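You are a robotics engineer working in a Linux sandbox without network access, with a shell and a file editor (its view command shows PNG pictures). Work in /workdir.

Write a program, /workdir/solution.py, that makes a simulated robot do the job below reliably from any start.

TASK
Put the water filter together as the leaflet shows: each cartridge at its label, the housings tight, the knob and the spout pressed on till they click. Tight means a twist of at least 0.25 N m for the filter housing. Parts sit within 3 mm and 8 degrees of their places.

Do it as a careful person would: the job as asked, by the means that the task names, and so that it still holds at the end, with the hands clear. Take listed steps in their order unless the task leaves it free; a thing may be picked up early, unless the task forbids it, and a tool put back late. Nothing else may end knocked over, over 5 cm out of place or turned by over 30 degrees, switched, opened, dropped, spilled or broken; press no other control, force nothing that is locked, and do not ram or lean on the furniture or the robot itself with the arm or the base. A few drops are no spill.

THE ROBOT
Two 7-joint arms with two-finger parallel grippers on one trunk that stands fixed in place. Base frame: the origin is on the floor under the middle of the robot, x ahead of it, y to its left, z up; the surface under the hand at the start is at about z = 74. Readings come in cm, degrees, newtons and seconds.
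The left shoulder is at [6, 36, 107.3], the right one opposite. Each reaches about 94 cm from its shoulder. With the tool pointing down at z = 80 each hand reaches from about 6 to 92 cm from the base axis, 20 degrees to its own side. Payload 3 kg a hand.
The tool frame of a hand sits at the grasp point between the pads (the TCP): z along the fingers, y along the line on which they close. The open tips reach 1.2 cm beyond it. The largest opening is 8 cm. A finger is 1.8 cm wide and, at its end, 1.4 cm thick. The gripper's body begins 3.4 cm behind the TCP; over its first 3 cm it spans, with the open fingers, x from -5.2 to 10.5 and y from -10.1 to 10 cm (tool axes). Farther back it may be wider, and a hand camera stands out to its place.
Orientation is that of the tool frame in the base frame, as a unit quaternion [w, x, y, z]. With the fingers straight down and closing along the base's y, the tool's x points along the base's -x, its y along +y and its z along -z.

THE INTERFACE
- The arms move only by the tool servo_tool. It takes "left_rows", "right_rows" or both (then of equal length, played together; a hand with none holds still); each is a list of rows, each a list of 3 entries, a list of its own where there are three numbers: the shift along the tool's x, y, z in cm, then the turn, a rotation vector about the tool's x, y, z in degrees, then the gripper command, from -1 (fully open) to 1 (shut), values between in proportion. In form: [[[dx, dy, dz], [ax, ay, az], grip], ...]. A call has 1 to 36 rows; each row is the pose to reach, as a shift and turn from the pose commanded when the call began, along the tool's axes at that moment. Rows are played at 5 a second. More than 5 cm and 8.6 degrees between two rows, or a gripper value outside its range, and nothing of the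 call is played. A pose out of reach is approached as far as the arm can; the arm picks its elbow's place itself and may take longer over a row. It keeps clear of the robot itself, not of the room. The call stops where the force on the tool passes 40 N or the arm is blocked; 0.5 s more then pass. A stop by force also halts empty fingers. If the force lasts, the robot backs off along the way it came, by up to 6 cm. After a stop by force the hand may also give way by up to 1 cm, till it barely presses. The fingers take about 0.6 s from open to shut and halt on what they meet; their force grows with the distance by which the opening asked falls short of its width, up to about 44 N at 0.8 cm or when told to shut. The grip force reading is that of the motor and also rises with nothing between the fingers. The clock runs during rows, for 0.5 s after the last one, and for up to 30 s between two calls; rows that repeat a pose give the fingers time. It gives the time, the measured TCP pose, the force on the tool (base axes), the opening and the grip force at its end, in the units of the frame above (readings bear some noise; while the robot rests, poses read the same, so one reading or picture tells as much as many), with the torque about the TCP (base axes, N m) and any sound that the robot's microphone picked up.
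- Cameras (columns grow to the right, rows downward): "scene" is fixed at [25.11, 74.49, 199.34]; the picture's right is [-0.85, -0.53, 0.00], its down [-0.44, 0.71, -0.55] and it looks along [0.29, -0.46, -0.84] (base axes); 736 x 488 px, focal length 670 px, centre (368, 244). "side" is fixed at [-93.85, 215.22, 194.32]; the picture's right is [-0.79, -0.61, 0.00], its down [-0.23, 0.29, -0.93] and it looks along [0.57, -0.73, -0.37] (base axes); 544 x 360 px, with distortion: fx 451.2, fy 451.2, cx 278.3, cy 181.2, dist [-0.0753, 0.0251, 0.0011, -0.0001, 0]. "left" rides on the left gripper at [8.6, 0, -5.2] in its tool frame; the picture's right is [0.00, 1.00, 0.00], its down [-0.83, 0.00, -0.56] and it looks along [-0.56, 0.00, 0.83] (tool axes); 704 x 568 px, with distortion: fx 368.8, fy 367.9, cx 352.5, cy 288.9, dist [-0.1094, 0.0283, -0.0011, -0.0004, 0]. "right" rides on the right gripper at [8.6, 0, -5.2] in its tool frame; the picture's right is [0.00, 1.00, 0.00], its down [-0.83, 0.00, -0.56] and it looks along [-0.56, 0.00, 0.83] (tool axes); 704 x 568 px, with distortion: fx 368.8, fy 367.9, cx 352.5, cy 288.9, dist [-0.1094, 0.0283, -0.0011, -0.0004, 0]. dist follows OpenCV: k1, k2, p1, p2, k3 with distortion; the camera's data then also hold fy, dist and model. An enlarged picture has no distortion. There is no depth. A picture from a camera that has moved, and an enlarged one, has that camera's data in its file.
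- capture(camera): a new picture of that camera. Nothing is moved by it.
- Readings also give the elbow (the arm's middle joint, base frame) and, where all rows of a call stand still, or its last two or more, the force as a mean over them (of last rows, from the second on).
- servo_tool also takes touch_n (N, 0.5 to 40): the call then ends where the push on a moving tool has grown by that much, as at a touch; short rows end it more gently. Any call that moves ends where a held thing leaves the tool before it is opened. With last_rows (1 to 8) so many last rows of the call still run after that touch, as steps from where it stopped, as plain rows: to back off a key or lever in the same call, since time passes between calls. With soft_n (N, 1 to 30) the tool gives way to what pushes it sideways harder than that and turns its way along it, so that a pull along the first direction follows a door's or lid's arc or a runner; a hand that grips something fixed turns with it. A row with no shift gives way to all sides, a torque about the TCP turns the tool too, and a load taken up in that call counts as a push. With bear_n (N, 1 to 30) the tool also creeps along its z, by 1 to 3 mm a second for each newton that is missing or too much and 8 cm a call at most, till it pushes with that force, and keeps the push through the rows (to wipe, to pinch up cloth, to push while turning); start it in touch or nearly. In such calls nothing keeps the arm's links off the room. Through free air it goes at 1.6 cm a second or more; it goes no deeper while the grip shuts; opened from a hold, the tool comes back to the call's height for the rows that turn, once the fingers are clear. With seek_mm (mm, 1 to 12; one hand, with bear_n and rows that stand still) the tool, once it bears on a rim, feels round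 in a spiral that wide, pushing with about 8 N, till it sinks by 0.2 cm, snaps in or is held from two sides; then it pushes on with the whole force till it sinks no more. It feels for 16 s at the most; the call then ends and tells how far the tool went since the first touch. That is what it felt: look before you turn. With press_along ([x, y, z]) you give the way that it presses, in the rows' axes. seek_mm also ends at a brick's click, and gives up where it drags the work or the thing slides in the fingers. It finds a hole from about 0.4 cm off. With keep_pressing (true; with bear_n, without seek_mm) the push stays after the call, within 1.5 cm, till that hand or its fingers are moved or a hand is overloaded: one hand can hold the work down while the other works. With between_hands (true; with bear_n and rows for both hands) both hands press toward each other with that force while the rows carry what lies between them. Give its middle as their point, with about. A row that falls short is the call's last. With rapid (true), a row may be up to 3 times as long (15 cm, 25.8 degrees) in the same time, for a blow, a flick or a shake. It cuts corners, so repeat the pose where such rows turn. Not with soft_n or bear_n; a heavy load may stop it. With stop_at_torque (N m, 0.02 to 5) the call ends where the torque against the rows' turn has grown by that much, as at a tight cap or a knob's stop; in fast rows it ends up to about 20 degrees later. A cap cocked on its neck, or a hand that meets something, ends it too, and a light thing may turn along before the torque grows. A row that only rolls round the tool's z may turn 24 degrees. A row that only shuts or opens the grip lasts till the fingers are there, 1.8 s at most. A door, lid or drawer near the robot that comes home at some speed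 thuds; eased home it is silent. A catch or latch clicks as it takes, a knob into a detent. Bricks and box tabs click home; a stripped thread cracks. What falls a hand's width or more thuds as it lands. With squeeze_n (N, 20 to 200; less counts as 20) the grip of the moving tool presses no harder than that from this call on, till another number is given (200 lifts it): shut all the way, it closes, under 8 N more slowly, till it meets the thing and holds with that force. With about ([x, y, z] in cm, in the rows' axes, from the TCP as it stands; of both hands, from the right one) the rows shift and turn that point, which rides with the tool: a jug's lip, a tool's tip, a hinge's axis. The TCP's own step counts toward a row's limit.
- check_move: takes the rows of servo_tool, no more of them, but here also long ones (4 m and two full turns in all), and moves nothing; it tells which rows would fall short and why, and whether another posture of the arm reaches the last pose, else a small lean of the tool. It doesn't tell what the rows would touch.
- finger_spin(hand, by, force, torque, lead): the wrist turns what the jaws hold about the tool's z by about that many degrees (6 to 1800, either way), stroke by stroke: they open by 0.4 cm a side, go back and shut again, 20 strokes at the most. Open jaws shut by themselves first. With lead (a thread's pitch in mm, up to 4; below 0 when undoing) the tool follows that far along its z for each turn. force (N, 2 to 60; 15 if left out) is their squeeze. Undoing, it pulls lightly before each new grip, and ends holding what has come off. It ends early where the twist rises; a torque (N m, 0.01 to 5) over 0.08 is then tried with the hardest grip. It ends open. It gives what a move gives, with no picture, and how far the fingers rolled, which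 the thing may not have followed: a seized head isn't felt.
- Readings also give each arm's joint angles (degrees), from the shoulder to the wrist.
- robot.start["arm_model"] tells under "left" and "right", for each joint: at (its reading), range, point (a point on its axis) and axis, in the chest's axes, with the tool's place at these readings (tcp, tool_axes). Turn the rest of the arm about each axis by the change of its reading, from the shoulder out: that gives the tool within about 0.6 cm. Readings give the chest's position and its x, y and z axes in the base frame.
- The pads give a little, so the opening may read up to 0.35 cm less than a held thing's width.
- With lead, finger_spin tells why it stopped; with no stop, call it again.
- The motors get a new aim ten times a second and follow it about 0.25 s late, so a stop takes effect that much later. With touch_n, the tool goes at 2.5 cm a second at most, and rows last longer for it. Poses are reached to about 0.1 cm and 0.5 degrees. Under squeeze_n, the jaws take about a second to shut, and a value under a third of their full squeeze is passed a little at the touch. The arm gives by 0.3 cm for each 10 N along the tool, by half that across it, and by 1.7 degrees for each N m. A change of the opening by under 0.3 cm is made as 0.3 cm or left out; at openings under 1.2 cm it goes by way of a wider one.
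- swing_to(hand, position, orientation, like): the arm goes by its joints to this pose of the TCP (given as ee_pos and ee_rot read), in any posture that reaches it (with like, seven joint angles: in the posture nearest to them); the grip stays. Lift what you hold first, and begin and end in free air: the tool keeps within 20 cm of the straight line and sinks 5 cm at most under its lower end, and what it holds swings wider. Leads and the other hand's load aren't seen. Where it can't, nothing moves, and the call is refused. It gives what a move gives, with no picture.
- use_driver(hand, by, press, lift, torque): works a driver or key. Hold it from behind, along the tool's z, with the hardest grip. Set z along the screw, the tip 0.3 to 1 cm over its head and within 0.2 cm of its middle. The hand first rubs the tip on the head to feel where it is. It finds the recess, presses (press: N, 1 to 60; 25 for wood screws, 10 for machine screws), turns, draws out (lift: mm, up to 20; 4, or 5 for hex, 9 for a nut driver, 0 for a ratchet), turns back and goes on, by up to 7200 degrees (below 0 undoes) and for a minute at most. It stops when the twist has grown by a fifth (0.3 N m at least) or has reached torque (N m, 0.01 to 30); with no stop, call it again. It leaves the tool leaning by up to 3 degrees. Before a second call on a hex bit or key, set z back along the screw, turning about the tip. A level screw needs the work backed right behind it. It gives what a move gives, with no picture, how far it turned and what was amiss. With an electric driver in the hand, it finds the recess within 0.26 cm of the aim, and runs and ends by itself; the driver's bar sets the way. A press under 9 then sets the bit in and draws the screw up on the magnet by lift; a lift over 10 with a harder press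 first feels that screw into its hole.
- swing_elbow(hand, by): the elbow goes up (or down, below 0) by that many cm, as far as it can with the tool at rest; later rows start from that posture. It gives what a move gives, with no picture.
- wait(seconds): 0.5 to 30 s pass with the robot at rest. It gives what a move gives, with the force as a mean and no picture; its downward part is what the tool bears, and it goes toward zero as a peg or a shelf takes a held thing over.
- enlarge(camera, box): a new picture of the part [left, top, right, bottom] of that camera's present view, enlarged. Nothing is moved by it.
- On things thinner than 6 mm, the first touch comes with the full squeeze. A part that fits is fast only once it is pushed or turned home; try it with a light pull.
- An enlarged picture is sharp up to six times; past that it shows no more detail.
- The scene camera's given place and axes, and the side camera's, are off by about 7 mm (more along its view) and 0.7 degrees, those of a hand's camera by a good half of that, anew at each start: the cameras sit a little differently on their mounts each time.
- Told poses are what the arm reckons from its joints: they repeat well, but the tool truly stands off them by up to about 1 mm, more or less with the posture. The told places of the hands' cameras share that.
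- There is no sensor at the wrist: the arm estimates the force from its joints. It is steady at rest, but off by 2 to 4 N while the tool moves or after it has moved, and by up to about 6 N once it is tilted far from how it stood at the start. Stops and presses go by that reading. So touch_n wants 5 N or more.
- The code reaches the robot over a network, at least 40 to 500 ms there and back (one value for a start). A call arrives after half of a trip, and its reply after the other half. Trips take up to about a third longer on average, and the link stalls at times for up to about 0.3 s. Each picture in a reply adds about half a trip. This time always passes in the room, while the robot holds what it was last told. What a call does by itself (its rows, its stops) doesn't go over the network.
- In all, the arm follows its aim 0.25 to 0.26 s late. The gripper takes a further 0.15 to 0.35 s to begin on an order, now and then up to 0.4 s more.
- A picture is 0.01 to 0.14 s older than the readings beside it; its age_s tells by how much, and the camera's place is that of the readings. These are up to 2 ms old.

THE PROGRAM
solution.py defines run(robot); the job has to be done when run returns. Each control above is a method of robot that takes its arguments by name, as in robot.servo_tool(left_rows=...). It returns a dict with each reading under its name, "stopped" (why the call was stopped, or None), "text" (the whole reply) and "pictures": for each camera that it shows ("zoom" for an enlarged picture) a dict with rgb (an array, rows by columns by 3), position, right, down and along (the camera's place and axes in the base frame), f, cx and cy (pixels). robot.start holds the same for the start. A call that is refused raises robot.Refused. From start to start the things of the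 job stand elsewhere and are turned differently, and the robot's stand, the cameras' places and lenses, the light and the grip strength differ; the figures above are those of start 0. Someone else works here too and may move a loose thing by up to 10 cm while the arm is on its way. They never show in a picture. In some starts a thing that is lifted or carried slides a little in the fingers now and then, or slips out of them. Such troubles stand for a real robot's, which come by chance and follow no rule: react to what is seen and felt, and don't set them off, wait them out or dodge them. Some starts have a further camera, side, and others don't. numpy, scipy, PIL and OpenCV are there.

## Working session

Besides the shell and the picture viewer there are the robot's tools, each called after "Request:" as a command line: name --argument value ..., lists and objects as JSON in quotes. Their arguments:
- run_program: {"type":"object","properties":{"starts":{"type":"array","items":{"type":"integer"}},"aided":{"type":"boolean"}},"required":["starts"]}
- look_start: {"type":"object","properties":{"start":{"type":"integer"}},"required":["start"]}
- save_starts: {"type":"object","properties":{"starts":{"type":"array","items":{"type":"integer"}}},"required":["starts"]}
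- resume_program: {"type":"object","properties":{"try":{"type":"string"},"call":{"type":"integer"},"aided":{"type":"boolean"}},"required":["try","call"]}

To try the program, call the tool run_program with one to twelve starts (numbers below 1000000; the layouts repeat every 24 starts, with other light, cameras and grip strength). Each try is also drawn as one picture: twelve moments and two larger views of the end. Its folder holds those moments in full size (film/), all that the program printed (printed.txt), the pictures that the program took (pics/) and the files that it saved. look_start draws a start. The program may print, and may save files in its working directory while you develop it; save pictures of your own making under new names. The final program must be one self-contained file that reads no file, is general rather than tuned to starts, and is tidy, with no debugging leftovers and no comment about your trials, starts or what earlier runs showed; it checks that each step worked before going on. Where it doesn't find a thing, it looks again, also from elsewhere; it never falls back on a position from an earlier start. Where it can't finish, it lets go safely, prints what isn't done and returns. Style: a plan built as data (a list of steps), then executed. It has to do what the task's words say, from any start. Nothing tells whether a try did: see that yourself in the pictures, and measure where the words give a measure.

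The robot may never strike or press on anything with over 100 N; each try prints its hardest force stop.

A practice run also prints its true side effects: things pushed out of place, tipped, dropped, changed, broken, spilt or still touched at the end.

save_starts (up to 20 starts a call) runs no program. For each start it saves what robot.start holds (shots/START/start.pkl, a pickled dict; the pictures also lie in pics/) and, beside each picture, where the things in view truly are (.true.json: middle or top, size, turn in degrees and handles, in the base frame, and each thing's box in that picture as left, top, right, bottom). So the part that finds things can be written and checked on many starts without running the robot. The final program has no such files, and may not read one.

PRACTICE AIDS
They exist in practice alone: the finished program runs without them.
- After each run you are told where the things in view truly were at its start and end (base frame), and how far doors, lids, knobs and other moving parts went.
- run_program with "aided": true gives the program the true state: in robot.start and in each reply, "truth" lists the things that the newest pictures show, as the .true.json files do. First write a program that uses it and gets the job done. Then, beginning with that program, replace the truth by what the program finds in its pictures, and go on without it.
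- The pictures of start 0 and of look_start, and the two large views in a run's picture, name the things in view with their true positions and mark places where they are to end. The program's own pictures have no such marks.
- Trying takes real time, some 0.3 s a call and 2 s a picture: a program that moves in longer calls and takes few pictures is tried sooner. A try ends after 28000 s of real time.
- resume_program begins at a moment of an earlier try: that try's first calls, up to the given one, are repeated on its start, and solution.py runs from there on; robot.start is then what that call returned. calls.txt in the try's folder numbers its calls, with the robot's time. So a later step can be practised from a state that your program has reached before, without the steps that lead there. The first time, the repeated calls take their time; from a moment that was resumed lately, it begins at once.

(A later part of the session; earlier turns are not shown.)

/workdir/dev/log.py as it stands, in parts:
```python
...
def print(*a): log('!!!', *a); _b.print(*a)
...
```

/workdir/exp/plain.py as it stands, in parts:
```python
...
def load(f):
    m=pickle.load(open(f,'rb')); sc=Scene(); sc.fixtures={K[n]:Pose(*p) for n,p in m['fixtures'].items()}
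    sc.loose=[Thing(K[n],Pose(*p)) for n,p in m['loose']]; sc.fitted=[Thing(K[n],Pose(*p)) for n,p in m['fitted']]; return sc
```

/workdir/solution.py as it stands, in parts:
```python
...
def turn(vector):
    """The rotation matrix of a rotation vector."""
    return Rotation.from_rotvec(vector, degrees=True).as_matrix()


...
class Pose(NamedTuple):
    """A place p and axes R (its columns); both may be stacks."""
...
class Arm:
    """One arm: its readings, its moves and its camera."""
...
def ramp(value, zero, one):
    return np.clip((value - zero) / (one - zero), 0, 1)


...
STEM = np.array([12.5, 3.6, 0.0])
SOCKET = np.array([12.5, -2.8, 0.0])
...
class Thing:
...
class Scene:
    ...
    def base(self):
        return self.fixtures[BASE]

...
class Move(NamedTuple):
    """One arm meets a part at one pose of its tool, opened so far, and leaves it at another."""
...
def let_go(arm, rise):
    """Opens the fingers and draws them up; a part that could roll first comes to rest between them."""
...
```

```bash
cd /workdir && export OMP_NUM_THREADS=1 && grep -n "def ramp" -A3 solution.py; python - <<'EOF'
import importlib.util, numpy as np, pickle
s=importlib.util.spec_from_file_location('m','solution.py'); m=importlib.util.module_from_spec(s); s.loader.exec_module(m)
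class R:
    class Refused(Exception): pass
    start=pickle.load(open('shots/4/start.pkl','rb'))
    def servo_tool(s,**k): print('servo',{a:(len(b),np.round(b[-1][0],2).tolist(),round(b[-1][2],2)) for a,b in k.items()}); return dict(s.start,stopped=None,text='')
    def wait(s,**k): print('wait',k); return dict(s.start,stopped=None,text='')
a=m.Arm(R(),'left')
for rot in (np.eye(3), m.turn(90*m.Y)):
    a.held=m.Thing(m.HOUSING,m.Pose(0*m.Z,rot)); a.source=m.Move(0,a,None,7.4,a.pose,a.pose); m.let_go(a,6); print('--')
print(m.ramp(np.array([1,0,-0.2,-2]),0,-1))
EOF
cp solution.py v/solution_041.py; md5sum solution.py
```

```text
542:def ramp(value, zero, one):
543-    return np.clip((value - zero) / (one - zero), 0, 1)
544-
545-
servo {'left_rows': (1, [0.0, 0.0, 0.0], -1.0)}
servo {'left_rows': (6, [0.0, 0.0, -6.0], -1.0)}
--
servo {'left_rows': (1, [0.0, 0.0, 0.0], -1.0)}
wait {'seconds': 2}
servo {'left_rows': (1, [0.0, 0.0, 0.0], -1.0)}
wait {'seconds': 2}
servo {'left_rows': (8, [0.0, 0.0, -2.0], -1.0)}
servo {'left_rows': (6, [0.0, 0.0, -6.0], -1.0)}
--
[ 0.  -0.   0.2  1. ]
708e0ba1f64264804007282418a42079  solution.py
```

Request:
run_program --starts '[480,481,482,483,484,485,486,487,488,489]'

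```text
start 480: the program ran to its end; ended at 1710 s after 832 calls; force stops 0; side effects: none; picture: runs/041_start480/film.png
truly, at the start (base frame, cm): filter base middle [68.6, 4.6, 77.1], turned -84.0 degrees; housing seal middle [63.3, 45.0, 76.3], turned -95.0 degrees; sediment cartridge middle [75.8, 37.2, 79.9], turned -57.0 degrees; housing seal middle [62.5, 36.5, 76.3], turned -95.0 degrees; carbon cartridge middle [74.8, 26.6, 79.9], turned -159.0 degrees; housing seal middle [61.8, 28.1, 76.3], turned -95.0 degrees; mineral cartridge middle [75.9, 45.8, 79.9], turned -137.0 degrees; spout collar middle [80.6, -36.5, 74.7], turned -17.0 degrees; filter housing middle [72.4, -19.3, 80.8], turned -89.0 degrees; filter housing middle [73.3, -30.5, 78.1], turned 82.0 degrees; filter housing middle [71.5, -52.4, 76.9], turned 101.0 degrees; flow knob middle [59.6, -27.7, 76.3], turned 2.0 degrees; swivel spout middle [61.5, -35.9, 83.2], turned -89.0 degrees; housing board middle [67.1, -28.2, 76.3], turned -89.0 degrees; cartridge board middle [67.5, 36.1, 75.2], turned -95.0 degrees
truly, at the end (base frame, cm): filter base middle [68.4, 4.7, 77.1], turned -86.0 degrees; housing seal middle [68.2, 8.1, 77.7], turned -91.0 degrees; sediment cartridge middle [67.5, 16.6, 82.2], turned -90.0 degrees; housing seal middle [68.9, -0.3, 77.7], turned -129.0 degrees; carbon cartridge middle [68.2, 8.1, 82.2], turned -154.0 degrees; housing seal middle [67.5, 16.6, 77.7], turned -127.0 degrees; mineral cartridge middle [68.8, -0.3, 82.2], turned -145.0 degrees; spout collar middle [66.6, -8.0, 78.2], turned 20.0 degrees; filter housing middle [68.2, 8.2, 83.5], turned 64.0 degrees; filter housing middle [67.6, 16.6, 83.5], turned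 -156.0 degrees; filter housing middle [68.8, -0.3, 83.5], turned -19.0 degrees; flow knob middle [72.9, -7.5, 78.6], turned 149.0 degrees; swivel spout middle [63.1, -8.3, 85.6], turned -85.0 degrees
seal round neck 1: no part for it can be taken
cartridge at label 3: the left hand was stopped on its way: stopped in row 13 (left hand): the held thing left the tool; the commanded pose is now the measured one

start 481: the program ran to its end; ended at 1418 s after 750 calls; force stops 0; side effects: none; picture: runs/041_start481/film.png
truly, at the start (base frame, cm): filter base middle [74.2, -0.9, 77.1], turned -86.0 degrees; housing seal middle [74.1, 39.1, 76.3], turned -97.0 degrees; sediment cartridge middle [86.3, 27.9, 79.9], turned 14.0 degrees; housing seal middle [73.1, 30.6, 76.3], turned -97.0 degrees; carbon cartridge middle [86.1, 18.5, 79.9], turned -153.0 degrees; housing seal middle [72.1, 22.2, 76.3], turned -97.0 degrees; mineral cartridge middle [80.8, 32.9, 79.9], turned 2.0 degrees; spout collar middle [65.3, -29.1, 75.5], turned 66.0 degrees; filter housing middle [75.0, -25.0, 78.0], turned 179.0 degrees; filter housing middle [92.2, -35.6, 76.9], turned -31.0 degrees; filter housing middle [77.7, -47.6, 77.7], turned -158.0 degrees; flow knob middle [68.4, -24.1, 76.3], turned 27.0 degrees; swivel spout middle [68.5, -40.0, 83.2], turned -99.0 degrees; cartridge board middle [78.0, 30.1, 75.2], turned -97.0 degrees; housing board middle [75.5, -33.6, 76.3], turned -99.0 degrees
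truly, at the end (base frame, cm): filter base middle [73.7, -0.9, 77.1], turned -89.0 degrees; housing seal middle [73.3, 11.0, 77.7], turned -118.0 degrees; sediment cartridge middle [73.3, 11.1, 82.2], turned 31.0 degrees; housing seal middle [73.6, 2.6, 77.7], turned -119.0 degrees; carbon cartridge middle [73.5, 2.5, 82.2], turned -121.0 degrees; housing seal middle [73.7, -5.9, 77.7], turned -89.0 degrees; mineral cartridge middle [73.8, -5.9, 82.2], turned -11.0 degrees; spout collar middle [71.2, -13.5, 78.2], turned -12.0 degrees; filter housing middle [73.6, 2.6, 83.5], turned 150.0 degrees; filter housing middle [73.8, -5.9, 83.5], turned -23.0 degrees; filter housing middle [73.4, 11.1, 83.5], turned 87.0 degrees; flow knob middle [77.6, -13.3, 78.6], turned -13.0 degrees; swivel spout middle [67.7, -13.7, 85.6], turned -87.0 degrees

start 482: the program ran to its end; ended at 1608 s after 730 calls; force stops 1, the hardest at 40 N; side effects: none; picture: runs/041_start482/film.png
truly, at the start (base frame, cm): filter base middle [67.9, -11.0, 77.1], turned -81.0 degrees; housing seal middle [62.4, 28.5, 76.3], turned -90.0 degrees; sediment cartridge middle [80.9, 25.1, 78.7], turned 147.0 degrees; housing seal middle [62.4, 20.0, 76.3], turned -90.0 degrees; carbon cartridge middle [83.5, 18.8, 75.9], turned 90.0 degrees; housing seal middle [62.4, 11.5, 76.3], turned -90.0 degrees; mineral cartridge middle [67.8, 35.7, 78.7], turned -54.0 degrees; spout collar middle [74.4, -55.6, 75.9], turned -26.0 degrees; filter housing middle [73.7, -35.4, 80.8], turned -91.0 degrees; filter housing middle [73.6, -44.2, 80.8], turned -91.0 degrees; filter housing middle [83.0, -49.5, 77.5], turned 0.0 degrees; flow knob middle [55.1, -33.4, 75.1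], turned 24.0 degrees; swivel spout middle [62.2, -51.6, 83.2], turned -91.0 degrees; cartridge board middle [67.4, 20.0, 75.2], turned -90.0 degrees; housing board middle [68.1, -44.2, 76.3], turned -91.0 degrees
truly, at the end (base frame, cm): filter base middle [67.5, -11.0, 77.1], turned -83.0 degrees; housing seal middle [66.1, 1.0, 77.7], turned -122.0 degrees; sediment cartridge middle [66.1, 0.8, 82.2], turned 153.0 degrees; housing seal middle [67.1, -7.6, 77.7], turned -84.0 degrees; carbon cartridge middle [67.1, -7.6, 82.2], turned 175.0 degrees; housing seal middle [68.2, -15.9, 77.7], turned -84.0 degrees; mineral cartridge middle [68.1, -15.9, 82.2], turned -144.0 degrees; spout collar middle [66.2, -23.7, 78.2], turned -116.0 degrees; filter housing middle [66.1, 0.9, 83.5], turned 63.0 degrees; filter housing middle [67.1, -7.5, 83.5], turned 89.0 degrees; filter housing middle [68.1, -16.0, 83.5], turned -95.0 degrees; flow knob middle [72.6, -23.0, 78.6], turned 16.0 degrees; swivel spout middle [62.7, -24.2, 85.6], turned -83.0 degrees

start 483: the program ran to its end; ended at 1551 s after 799 calls; force stops 0; side effects: none; picture: runs/041_start483/film.png
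truly, at the start (base frame, cm): filter base middle [65.7, 0.0, 77.1], turned -90.0 degrees; housing seal middle [61.0, 40.3, 76.3], turned -96.0 degrees; sediment cartridge middle [80.2, 33.3, 78.7], turned 113.0 degrees; housing seal middle [60.0, 31.8, 76.3], turned -96.0 degrees; carbon cartridge middle [66.9, 26.0, 79.9], turned -1.0 degrees; housing seal middle [59.1, 23.4, 76.3], turned -96.0 degrees; mineral cartridge middle [69.5, 40.1, 79.9], turned 70.0 degrees; spout collar middle [54.2, -6.5, 74.7], turned 49.0 degrees; filter housing middle [73.9, -23.8, 77.9], turned -168.0 degrees; filter housing middle [82.0, -38.8, 77.4], turned -61.0 degrees; filter housing middle [74.0, -50.8, 76.9], turned 14.0 degrees; flow knob middle [63.1, -22.9, 76.3], turned -117.0 degrees; swivel spout middle [61.6, -40.5, 83.2], turned -90.0 degrees; housing board middle [67.4, -33.0, 76.3], turned -90.0 degrees; cartridge board middle [65.0, 31.3, 75.2], turned -96.0 degrees; water filter leaflet middle [90.3, -2.8, 87.3], turned -90.0 degrees
truly, at the end (base frame, cm): filter base middle [65.5, -0.1, 77.1], turned -92.0 degrees; housing seal middle [65.9, 11.9, 77.7], turned -28.0 degrees; sediment cartridge middle [65.9, 11.9, 82.2], turned 110.0 degrees; housing seal middle [65.6, 3.5, 77.7], turned -119.0 degrees; carbon cartridge middle [65.6, 3.4, 82.2], turned -25.0 degrees; housing seal middle [65.3, -4.9, 77.7], turned -114.0 degrees; mineral cartridge middle [65.4, -5.1, 82.2], turned 69.0 degrees; spout collar middle [62.3, -12.5, 78.2], turned 55.0 degrees; filter housing middle [65.9, 11.9, 83.5], turned 85.0 degrees; filter housing middle [65.6, 3.4, 83.5], turned -95.0 degrees; filter housing middle [65.4, -5.1, 83.5], turned -102.0 degrees; flow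 knob middle [68.7, -12.7, 78.6], turned -90.0 degrees; swivel spout middle [58.8, -12.4, 85.6], turned -91.0 degrees; cartridge board middle [65.0, 31.3, 75.2], turned -96.0 degrees

start 484: the program ran to its end; ended at 1545 s after 803 calls; force stops 0; side effects: none; picture: runs/041_start484/film.png
truly, at the start (base frame, cm): filter base middle [66.6, -1.2, 77.1], turned -85.0 degrees; housing seal middle [62.4, 38.5, 76.3], turned -90.0 degrees; sediment cartridge middle [70.6, 25.5, 79.9], turned 80.0 degrees; housing seal middle [62.4, 30.0, 76.3], turned -90.0 degrees; carbon cartridge middle [82.6, 21.8, 75.9], turned 88.0 degrees; housing seal middle [62.4, 21.5, 76.3], turned -90.0 degrees; mineral cartridge middle [81.6, 30.1, 78.7], turned -140.0 degrees; spout collar middle [52.5, -39.3, 74.7], turned 9.0 degrees; filter housing middle [69.1, -23.9, 78.1], turned 16.0 degrees; filter housing middle [73.6, -32.2, 80.8], turned -88.0 degrees; filter housing middle [75.3, -40.1, 78.0], turned -4.0 degrees; flow knob middle [55.4, -24.2, 75.1], turned -2.0 degrees; swivel spout middle [62.5, -40.0, 83.2], turned -88.0 degrees; cartridge board middle [67.4, 30.0, 75.2], turned -90.0 degrees; housing board middle [68.1, -32.4, 76.3], turned -88.0 degrees
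truly, at the end (base frame, cm): filter base middle [66.4, -1.2, 77.1], turned -89.0 degrees; housing seal middle [66.3, 10.8, 77.7], turned -137.0 degrees; sediment cartridge middle [66.2, 10.8, 82.2], turned 81.0 degrees; housing seal middle [66.3, 2.3, 77.7], turned -112.0 degrees; carbon cartridge middle [66.4, 2.3, 82.2], turned -145.0 degrees; housing seal middle [66.5, -6.2, 77.7], turned -103.0 degrees; mineral cartridge middle [66.5, -6.1, 82.2], turned -138.0 degrees; spout collar middle [63.8, -13.7, 78.2], turned -156.0 degrees; filter housing middle [66.4, 2.3, 83.5], turned -170.0 degrees; filter housing middle [66.3, 10.8, 83.5], turned 85.0 degrees; filter housing middle [66.5, -6.2, 83.5], turned 96.0 degrees; flow knob middle [70.2, -13.6, 78.6], turned -24.0 degrees; swivel spout middle [60.3, -13.8, 85.6], turned -89.0 degrees
seal round neck 1: the seal is not where it was

start 485: the program ran to its end; ended at 1954 s after 838 calls; force stops 0; side effects: none; picture: runs/041_start485/film.png
truly, at the start (base frame, cm): filter base middle [64.7, -11.1, 77.1], turned -88.0 degrees; housing seal middle [61.6, 31.0, 76.3], turned -85.0 degrees; sediment cartridge middle [82.1, 20.1, 78.7], turned -163.0 degrees; housing seal middle [62.3, 22.5, 76.3], turned -85.0 degrees; carbon cartridge middle [75.6, 13.2, 79.9], turned 69.0 degrees; housing seal middle [63.0, 14.0, 76.3], turned -85.0 degrees; mineral cartridge middle [70.3, 41.9, 75.9], turned -176.0 degrees; spout collar middle [54.5, -35.9, 74.7], turned 39.0 degrees; filter housing middle [72.9, -34.2, 80.8], turned -90.0 degrees; filter housing middle [82.2, -38.9, 76.8], turned 15.0 degrees; filter housing middle [80.6, -48.1, 77.5], turned 66.0 degrees; flow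 knob middle [63.5, -28.5, 75.4], turned 2.0 degrees; swivel spout middle [61.6, -50.5, 83.2], turned -90.0 degrees; cartridge board middle [67.3, 22.9, 75.2], turned -85.0 degrees; housing board middle [67.4, -43.0, 76.3], turned -90.0 degrees
truly, at the end (base frame, cm): filter base middle [64.5, -11.0, 77.1], turned -90.0 degrees; housing seal middle [64.6, 1.0, 77.7], turned -95.0 degrees; sediment cartridge middle [64.5, 0.9, 82.2], turned -157.0 degrees; housing seal middle [64.5, -7.4, 77.7], turned -85.0 degrees; carbon cartridge middle [64.4, -7.6, 82.2], turned 84.0 degrees; housing seal middle [64.5, -16.0, 77.7], turned -85.0 degrees; mineral cartridge middle [64.4, -16.0, 82.2], turned -71.0 degrees; spout collar middle [61.6, -23.5, 78.2], turned -36.0 degrees; filter housing middle [64.5, 1.0, 83.5], turned 83.0 degrees; filter housing middle [64.4, -16.0, 83.5], turned 109.0 degrees; filter housing middle [64.5, -7.5, 83.5], turned 104.0 degrees; flow knob middle [68.0, -23.6, 78.6], turned 151.0 degrees; swivel spout middle [58.1, -23.6, 85.6], turned -89.0 degrees

start 486: the program ran to its end; ended at 1752 s after 862 calls; force stops 1, the hardest at 40 N; side effects: none; picture: runs/041_start486/film.png
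truly, at the start (base frame, cm): filter base middle [68.0, 0.0, 77.1], turned -94.0 degrees; housing seal middle [62.7, 41.3, 76.3], turned -97.0 degrees; sediment cartridge middle [70.0, 34.1, 79.9], turned -176.0 degrees; housing seal middle [61.6, 32.8, 76.3], turned -97.0 degrees; carbon cartridge middle [73.9, 22.2, 79.9], turned -130.0 degrees; housing seal middle [60.6, 24.4, 76.3], turned -97.0 degrees; mineral cartridge middle [77.3, 48.7, 75.9], turned 173.0 degrees; spout collar middle [56.3, -17.8, 74.7], turned -22.0 degrees; filter housing middle [73.4, -24.9, 80.8], turned -88.0 degrees; filter housing middle [73.7, -33.7, 80.8], turned -88.0 degrees; filter housing middle [68.9, -49.1, 76.9], turned 178.0 degrees; flow knob middle [54.5, -24.3, 75.1], turned -83.0 degrees; swivel spout middle [62.6, -41.6, 83.2], turned -88.0 degrees; cartridge board middle [66.6, 32.2, 75.2], turned -97.0 degrees; housing board middle [68.2, -33.9, 76.3], turned -88.0 degrees; water filter leaflet middle [90.8, -1.8, 87.3], turned -91.0 degrees
truly, at the end (base frame, cm): filter base middle [67.7, -0.1, 77.1], turned -95.0 degrees; housing seal middle [68.0, 3.3, 77.7], turned -62.0 degrees; sediment cartridge middle [68.7, 11.8, 82.2], turned -174.0 degrees; housing seal middle [68.6, 11.8, 77.7], turned -117.0 degrees; carbon cartridge middle [67.9, 3.4, 82.2], turned -150.0 degrees; housing seal middle [67.3, -5.1, 77.7], turned 160.0 degrees; mineral cartridge middle [67.3, -5.1, 82.2], turned 15.0 degrees; spout collar middle [63.8, -12.4, 78.2], turned -20.0 degrees; filter housing middle [68.7, 11.8, 83.5], turned 100.0 degrees; filter housing middle [68.0, 3.4, 83.5], turned 77.0 degrees; filter housing middle [67.2, -5.1, 83.5], turned 83.0 degrees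; flow knob middle [70.2, -12.9, 78.6], turned -111.0 degrees; swivel spout middle [60.3, -12.1, 85.6], turned -94.0 degrees
seal round neck 3: the seal does not sit at its place
housing tight on neck 3: the housing slipped out of the fingers

start 487: the program ran to its end; ended at 1729 s after 951 calls; force stops 0; side effects: none; picture: runs/041_start487/film.png
truly, at the start (base frame, cm): filter base middle [68.6, -0.6, 77.1], turned -85.0 degrees; housing seal middle [61.6, 38.0, 76.3], turned -90.0 degrees; sediment cartridge middle [82.8, 34.1, 78.7], turned 51.0 degrees; housing seal middle [61.7, 29.5, 76.3], turned -90.0 degrees; carbon cartridge middle [81.3, 23.5, 78.7], turned 2.0 degrees; housing seal middle [61.7, 21.0, 76.3], turned -90.0 degrees; mineral cartridge middle [74.3, 49.8, 75.9], turned 179.0 degrees; spout collar middle [55.1, -24.6, 74.7], turned 139.0 degrees; filter housing middle [74.8, -23.9, 78.0], turned 125.0 degrees; filter housing middle [71.7, -34.5, 78.1], turned -128.0 degrees; filter housing middle [80.3, -41.8, 77.6], turned 76.0 degrees; flow knob middle [60.8, -23.5, 76.3], turned -172.0 degrees; swivel spout middle [61.6, -40.5, 83.2], turned -90.0 degrees; cartridge board middle [66.7, 29.5, 75.2], turned -90.0 degrees; housing board middle [67.4, -33.0, 76.3], turned -90.0 degrees
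truly, at the end (base frame, cm): filter base middle [68.3, -0.5, 77.1], turned -88.0 degrees; housing seal middle [67.7, 11.5, 77.7], turned -133.0 degrees; sediment cartridge middle [67.8, 11.5, 82.2], turned 23.0 degrees; housing seal middle [68.3, 3.0, 77.7], turned -85.0 degrees; carbon cartridge middle [68.1, 3.0, 82.2], turned 36.0 degrees; housing seal middle [68.5, -5.4, 77.7], turned -107.0 degrees; mineral cartridge middle [68.6, -5.5, 82.2], turned -128.0 degrees; spout collar middle [66.0, -13.0, 78.2], turned 82.0 degrees; filter housing middle [67.8, 11.5, 83.5], turned 121.0 degrees; filter housing middle [68.5, -5.5, 83.5], turned 93.0 degrees; filter housing middle [68.2, 3.0, 83.5], turned -99.0 degrees; flow knob middle [72.4, -12.8, 78.6], turned 154.0 degrees; swivel spout middle [62.5, -13.2, 85.6], turned -88.0 degrees
seal round neck 2: the seal is not where it was
seal round neck 2: the seal is not where it was

start 488: the program ran to its end; ended at 1412 s after 730 calls; force stops 0; side effects: none; picture: runs/041_start488/film.png
truly, at the start (base frame, cm): filter base middle [65.1, 4.7, 77.1], turned -96.0 degrees; housing seal middle [62.4, 43.5, 76.3], turned -90.0 degrees; sediment cartridge middle [74.9, 38.4, 79.9], turned 106.0 degrees; housing seal middle [62.4, 35.0, 76.3], turned -90.0 degrees; carbon cartridge middle [73.7, 28.1, 79.9], turned 125.0 degrees; housing seal middle [62.4, 26.5, 76.3], turned -90.0 degrees; mineral cartridge middle [81.3, 40.1, 78.7], turned -64.0 degrees; spout collar middle [52.6, -9.9, 74.7], turned 1.0 degrees; filter housing middle [75.5, -19.3, 78.0], turned 148.0 degrees; filter housing middle [72.9, -28.0, 80.8], turned -90.0 degrees; filter housing middle [81.5,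 -40.9, 76.9], turned 69.0 degrees; flow knob middle [64.7, -22.2, 76.3], turned -155.0 degrees; swivel spout middle [61.6, -35.5, 83.2], turned -90.0 degrees; housing board middle [67.4, -28.0, 76.3], turned -90.0 degrees; cartridge board middle [67.4, 35.0, 75.2], turned -90.0 degrees; water filter leaflet middle [91.6, 4.8, 87.3], turned -90.0 degrees
truly, at the end (base frame, cm): filter base middle [65.0, 4.7, 77.1], turned -99.0 degrees; housing seal middle [66.7, 16.5, 77.7], turned -54.0 degrees; sediment cartridge middle [66.8, 16.5, 82.2], turned 67.0 degrees; housing seal middle [65.5, 8.1, 77.7], turned -122.0 degrees; carbon cartridge middle [65.5, 8.1, 82.2], turned 116.0 degrees; housing seal middle [64.3, -0.2, 77.7], turned -116.0 degrees; mineral cartridge middle [64.2, -0.3, 82.2], turned -72.0 degrees; spout collar middle [60.2, -7.3, 78.2], turned -1.0 degrees; filter housing middle [64.2, -0.3, 83.5], turned -122.0 degrees; filter housing middle [65.5, 8.1, 83.5], turned 75.0 degrees; filter housing middle [66.8, 16.5, 83.5], turned 122.0 degrees; flow knob middle [66.6, -8.2, 78.6], turned 166.0 degrees; swivel spout middle [56.8, -6.7, 85.6], turned -99.0 degrees

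start 489: the program ran to its end; ended at 1529 s after 795 calls; force stops 0; side effects: none; picture: runs/041_start489/film.png
truly, at the start (base frame, cm): filter base middle [72.2, -6.0, 77.1], turned -89.0 degrees; housing seal middle [66.9, 33.9, 76.3], turned -94.0 degrees; sediment cartridge middle [78.9, 23.6, 79.9], turned 133.0 degrees; housing seal middle [66.4, 25.5, 76.3], turned -94.0 degrees; carbon cartridge middle [86.4, 22.3, 78.7], turned -64.0 degrees; housing seal middle [65.8, 17.0, 76.3], turned -94.0 degrees; mineral cartridge middle [79.2, 31.8, 79.9], turned 144.0 degrees; spout collar middle [61.8, -25.9, 75.4], turned -82.0 degrees; filter housing middle [75.9, -27.8, 78.1], turned 19.0 degrees; filter housing middle [87.3, -37.0, 76.9], turned -110.0 degrees; filter housing middle [82.5, -47.3, 78.0], turned 3.0 degrees; flow knob middle [68.8, -29.3, 76.3], turned 75.0 degrees; swivel spout middle [66.6, -45.5, 83.2], turned -90.0 degrees; cartridge board middle [71.3, 25.1, 75.2], turned -94.0 degrees; housing board middle [72.4, -38.0, 76.3], turned -90.0 degrees
truly, at the end (base frame, cm): filter base middle [71.8, -6.0, 77.1], turned -91.0 degrees; housing seal middle [71.9, 6.0, 77.7], turned -131.0 degrees; sediment cartridge middle [72.0, 6.0, 82.2], turned 86.0 degrees; housing seal middle [71.9, -2.5, 77.7], turned -94.0 degrees; carbon cartridge middle [71.9, -2.5, 82.2], turned -20.0 degrees; housing seal middle [71.7, -10.9, 77.7], turned -64.0 degrees; mineral cartridge middle [71.7, -11.0, 82.2], turned 98.0 degrees; spout collar middle [68.8, -18.4, 78.2], turned -94.0 degrees; filter housing middle [72.0, 6.0, 83.5], turned 137.0 degrees; filter housing middle [71.7, -11.0, 83.5], turned -69.0 degrees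; filter housing middle [71.8, -2.5, 83.5], turned 148.0 degrees; flow knob middle [75.1, -18.6, 78.6], turned 107.0 degrees; swivel spout middle [65.2, -18.4, 85.6], turned -90.0 degrees
seal round neck 3: the seal slipped out of the fingers
```

```bash
cd /workdir && md5sum solution.py v/solution_041.py && ls runs/041_start486 runs/041_start486/film && grep -n "^NECKS\|^STEM\|^SOCKET" solution.py && export OMP_NUM_THREADS=1 && python - <<'EOF'
import importlib.util, numpy as np
s=importlib.util.spec_from_file_location('m','solution.py'); m=importlib.util.module_from_spec(s); s.loader.exec_module(m)
# base(x,y,yaw); sediment, carbon, mineral; seals; housings; knob; collar; spout(x,y,yaw)
E={480:((68.4,4.7,-86),[(67.5,16.6),(68.2,8.1),(68.8,-.3)],[(67.5,16.6),(68.2,8.1),(68.9,-.3)],[(67.6,16.6),(68.2,8.2),(68.8,-.3)],(72.9,-7.5),(66.6,-8.0),(63.1,-8.3,-85)),
481:((73.7,-.9,-89),[(73.3,11.1),(73.5,2.5),(73.8,-5.9)],[(73.3,11),(73.6,2.6),(73.7,-5.9)],[(73.4,11.1),(73.6,2.6),(73.8,-5.9)],(77.6,-13.3),(71.2,-13.5),(67.7,-13.7,-87)),
482:((67.5,-11,-83),[(66.1,.8),(67.1,-7.6),(68.1,-15.9)],[(66.1,1),(67.1,-7.6),(68.2,-15.9)],[(66.1,.9),(67.1,-7.5),(68.1,-16)],(72.6,-23),(66.2,-23.7),(62.7,-24.2,-83)),
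483:((65.5,-.1,-92),[(65.9,11.9),(65.6,3.4),(65.4,-5.1)],[(65.9,11.9),(65.6,3.5),(65.3,-4.9)],[(65.9,11.9),(65.6,3.4),(65.4,-5.1)],(68.7,-12.7),(62.3,-12.5),(58.8,-12.4,-91)),
484:((66.4,-1.2,-89),[(66.2,10.8),(66.4,2.3),(66.5,-6.1)],[(66.3,10.8),(66.3,2.3),(66.5,-6.2)],[(66.3,10.8),(66.4,2.3),(66.5,-6.2)],(70.2,-13.6),(63.8,-13.7),(60.3,-13.8,-89)),
485:((64.5,-11,-90),[(64.5,.9),(64.4,-7.6),(64.4,-16)],[(64.6,1),(64.5,-7.4),(64.5,-16)],[(64.5,1),(64.5,-7.5),(64.4,-16)],(68,-23.6),(61.6,-23.5),(58.1,-23.6,-89)),
486:((67.7,-.1,-95),[(68.7,11.8),(67.9,3.4),(67.3,-5.1)],[(68.6,11.8),(68,3.3),(67.3,-5.1)],[(68.7,11.8),(68,3.4),(67.2,-5.1)],(70.2,-12.9),(63.8,-12.4),(60.3,-12.1,-94)),
487:((68.3,-.5,-88),[(67.8,11.5),(68.1,3),(68.6,-5.5)],[(67.7,11.5),(68.3,3),(68.5,-5.4)],[(67.8,11.5),(68.2,3),(68.5,-5.5)],(72.4,-12.8),(66,-13),(62.5,-13.2,-88)),
488:((65,4.7,-99),[(66.8,16.5),(65.5,8.1),(64.2,-.3)],[(66.7,16.5),(65.5,8.1),(64.3,-.2)],[(66.8,16.5),(65.5,8.1),(64.2,-.3)],(66.6,-8.2),(60.2,-7.3),(56.8,-6.7,-99)),
489:((71.8,-6,-91),[(72,6),(71.9,-2.5),(71.7,-11)],[(71.9,6),(71.9,-2.5),(71.7,-10.9)],[(72,6),(71.8,-2.5),(71.7,-11)],(75.1,-18.6),(68.8,-18.4),(65.2,-18.4,-90))}
for k,(b,c,se,h,kn,co,sp) in E.items():
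    want=np.array([n[:2] for n in m.NECKS]*3+[m.STEM[:2],m.SOCKET[:2]]); got=np.array(c+se+h+[kn,co])
    best=min((np.linalg.norm(want@m.turn((b[2]+d)*m.Z)[:2,:2].T+b[:2]-got,axis=1).max(),d) for d in np.linspace(-.5,.5,11))
    print(k,'worst offset cm %.2f'%best[0],'spout yaw off',sp[2]-b[2])
EOF
```

```text
708e0ba1f64264804007282418a42079  solution.py
708e0ba1f64264804007282418a42079  v/solution_041.py
runs/041_start486:
calls.txt
film
film.png
pics
printed.txt
solution.py

runs/041_start486/film:
00_0s.png
01_55s.png
02_90s.png
03_174s.png
04_280s.png
05_399s.png
06_614s.png
07_799s.png
08_1005s.png
09_1279s.png
10_1495s.png
11_1752s.png
845:NECKS = [np.array([x, 0.0, 0.0]) for x in (-12.0, -3.5, 5.0)]
847:STEM = np.array([12.5, 3.6, 0.0])
848:SOCKET = np.array([12.5, -2.8, 0.0])
849:SOCKET_HEIGHT = 2.2
480 worst offset cm 0.13 spout yaw off 1
481 worst offset cm 0.15 spout yaw off 2
482 worst offset cm 0.12 spout yaw off 0
483 worst offset cm 0.20 spout yaw off 1
484 worst offset cm 0.10 spout yaw off 0
485 worst offset cm 0.14 spout yaw off 1
486 worst offset cm 0.11 spout yaw off 1
487 worst offset cm 0.14 spout yaw off 0
488 worst offset cm 0.15 spout yaw off 0
489 worst offset cm 0.11 spout yaw off 1
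```

View /workdir/runs/041_start486/film.png

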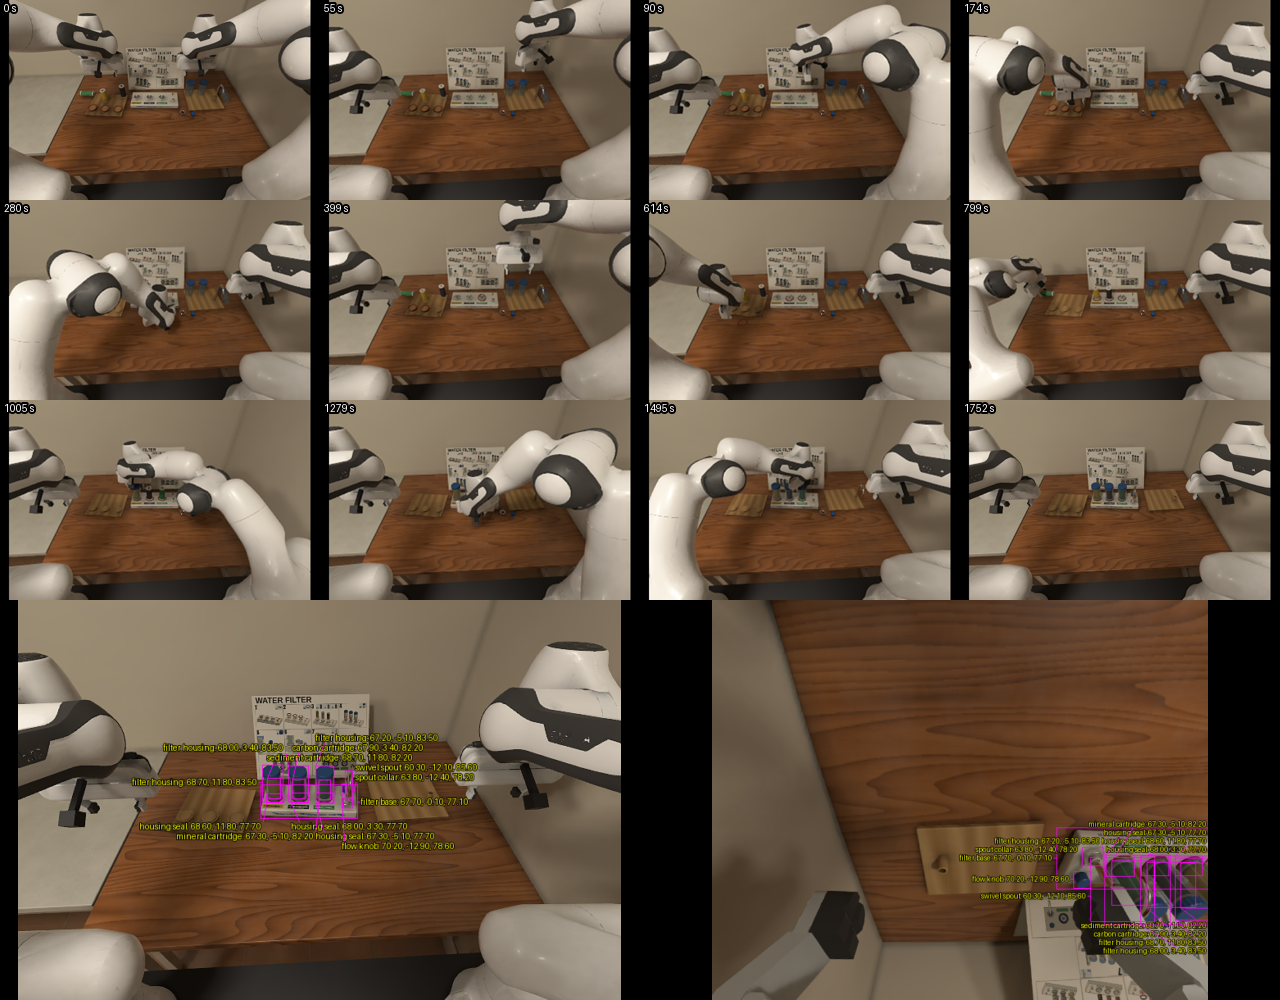

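View /workdir/runs/041_start482/film.png

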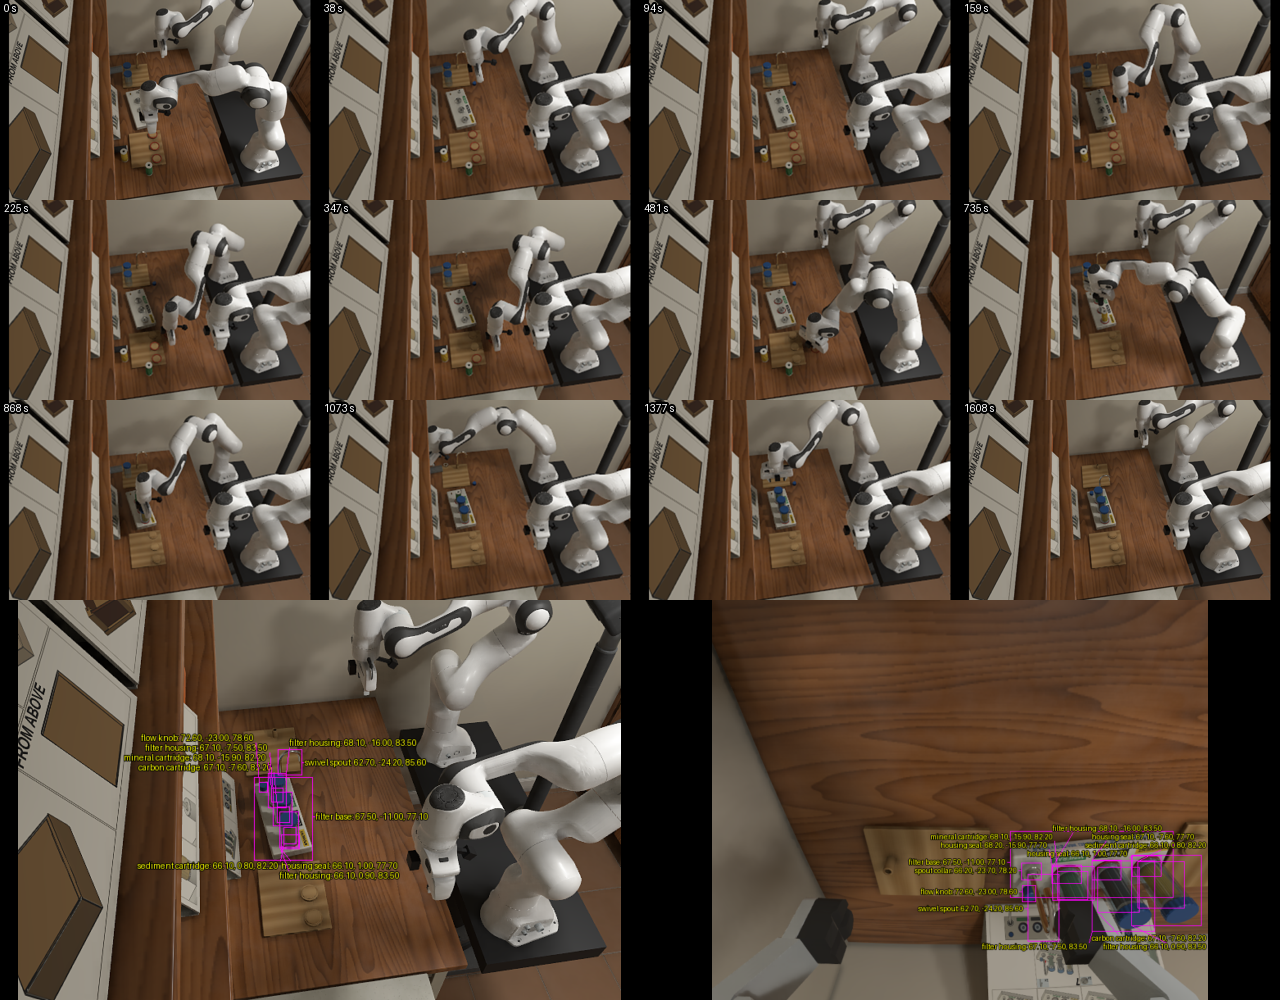

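```bash
cd /workdir && python - <<'EOF'
import cv2, glob, numpy as np
tiles=[]
for s in range(480,490):
    fs=sorted(glob.glob(f'runs/041_start{s}/pics/*.png'), key=lambda f:int(f.split('/')[-1].split('_')[0]))
    im=cv2.imread(fs[-1]); im2=cv2.imread(fs[-2])
    t=np.hstack([cv2.resize(i,(400,322)) for i in (im2,im)]); cv2.putText(t,str(s),(5,22),0,0.8,(0,255,255),2); tiles.append(t)
cv2.imwrite('v/ends_041.png',np.vstack([np.hstack(tiles[k:k+2]) for k in range(0,10,2)]))
EOF
sed -n 1,22p solution.py; grep -n -i "open(\|pickle\|imwrite\|truth\|debug\|trial\|TODO\|start [0-9]\|run 0" solution.py; grep -n "print(" solution.py; awk 'length>120' solution.py | wc -l; cmp solution.py runs/041_start480/solution.py && echo same-as-tried
```

```text
"""Puts the three-stage water filter together as its leaflet shows.

The hand cameras are calibrated on the base's labels, the table is surveyed, and the steps of
PLAN are carried out in order. Each part is found, stood upright if need be, fitted and looked
at again. Lengths are in cm, angles in degrees and forces in N, all in the robot's base frame.
"""
import re
from contextlib import suppress
from copy import copy
from dataclasses import dataclass
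from functools import cached_property, partial
from itertools import groupby, islice, permutations, product
from typing import Callable, NamedTuple

import cv2
import numpy as np
from scipy.ndimage import gaussian_filter1d
from scipy.spatial.transform import Rotation


# ------------------------------------------------------------------------------------ geometry

2226:                print(f"{steps[0].name}: {setback}")
2236:            print("Not done:", "; ".join(step.name for step in PLAN if step.name not in job.done))
0
same-as-tried
```

View /workdir/v/ends_041.png

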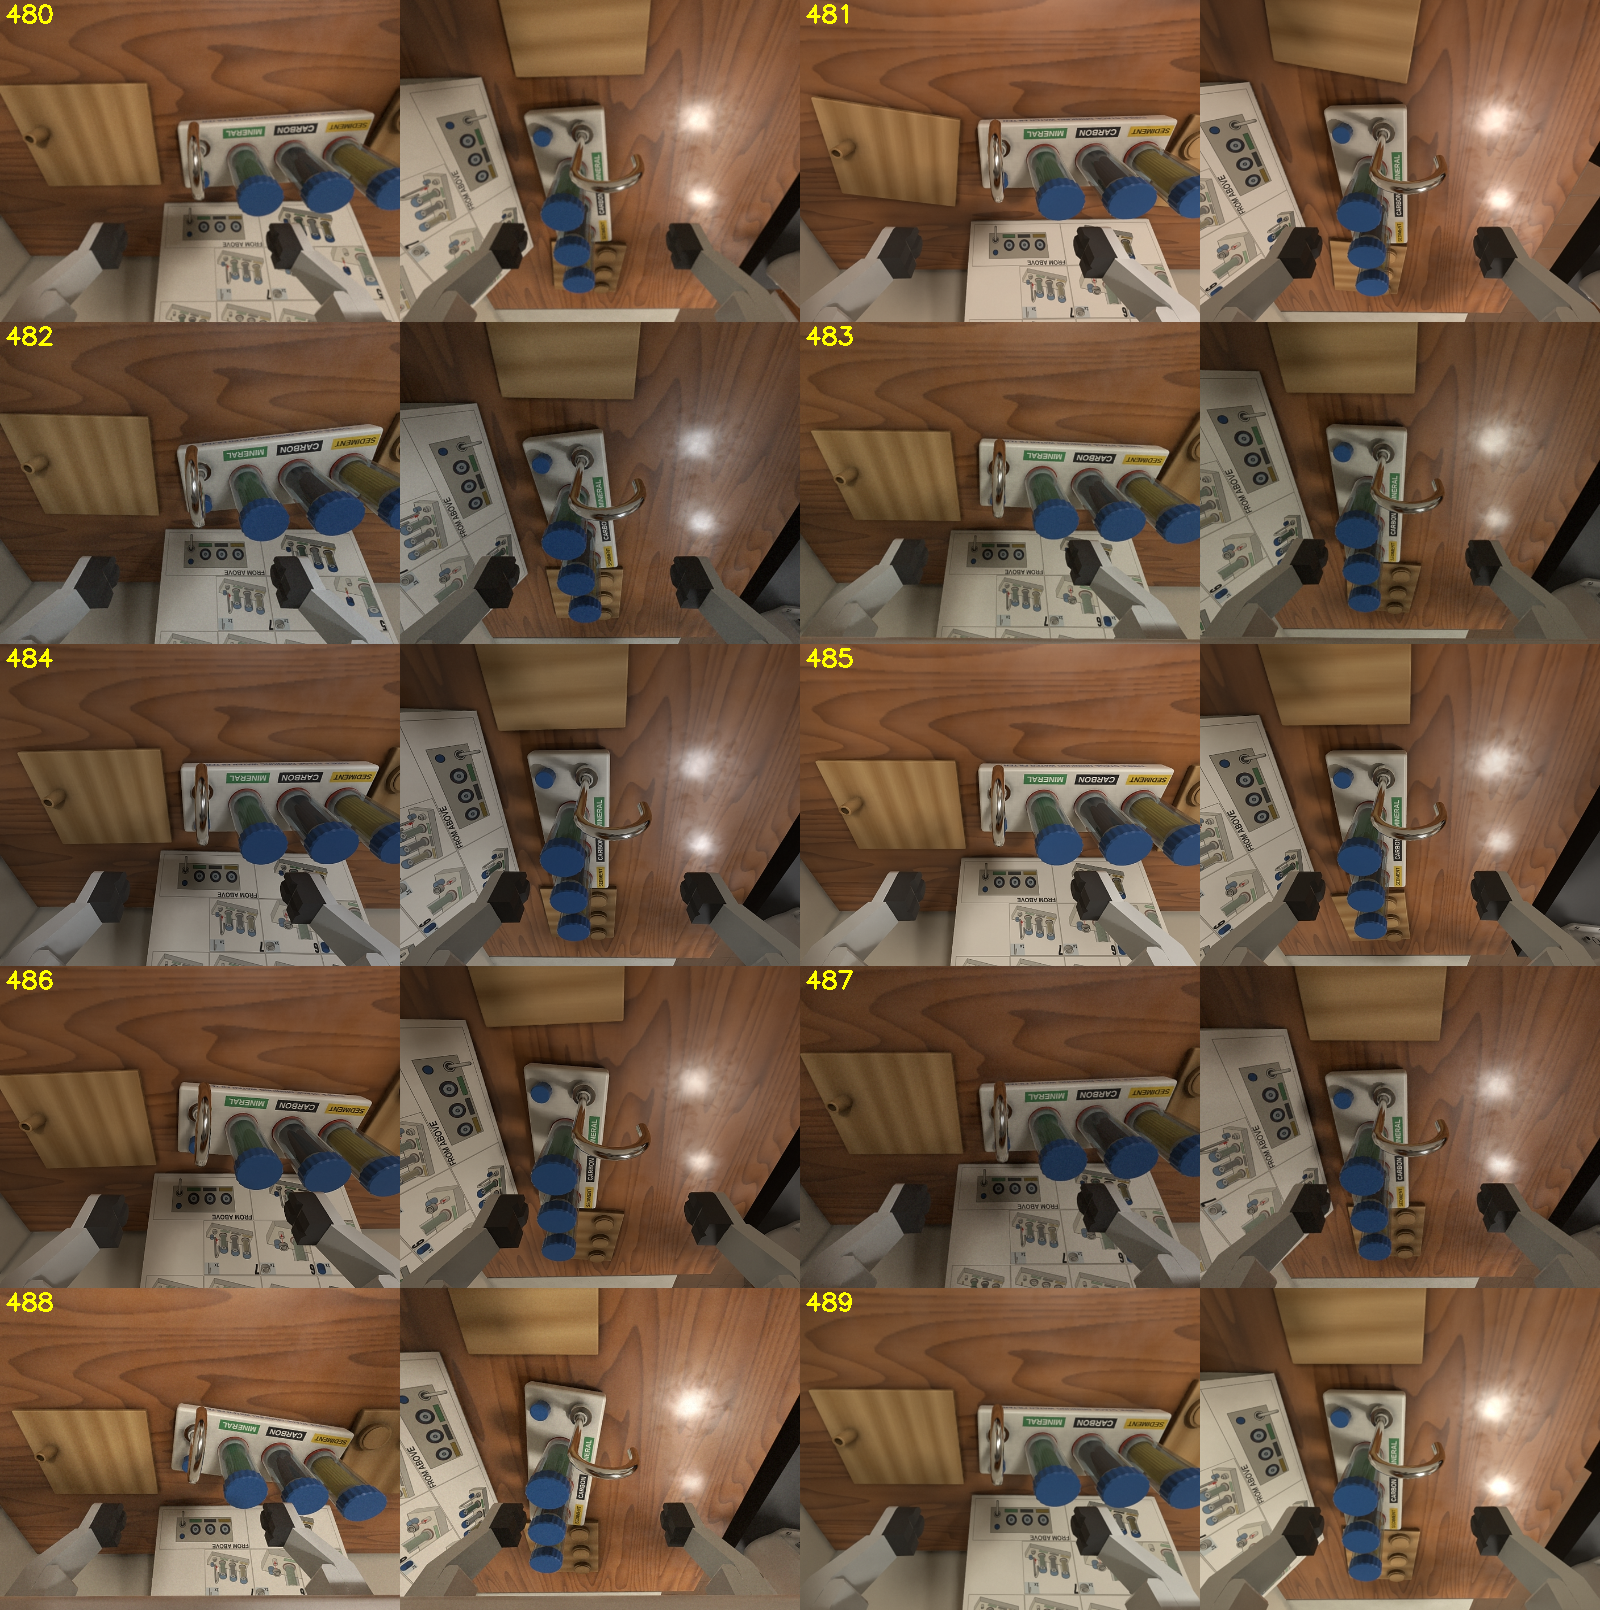

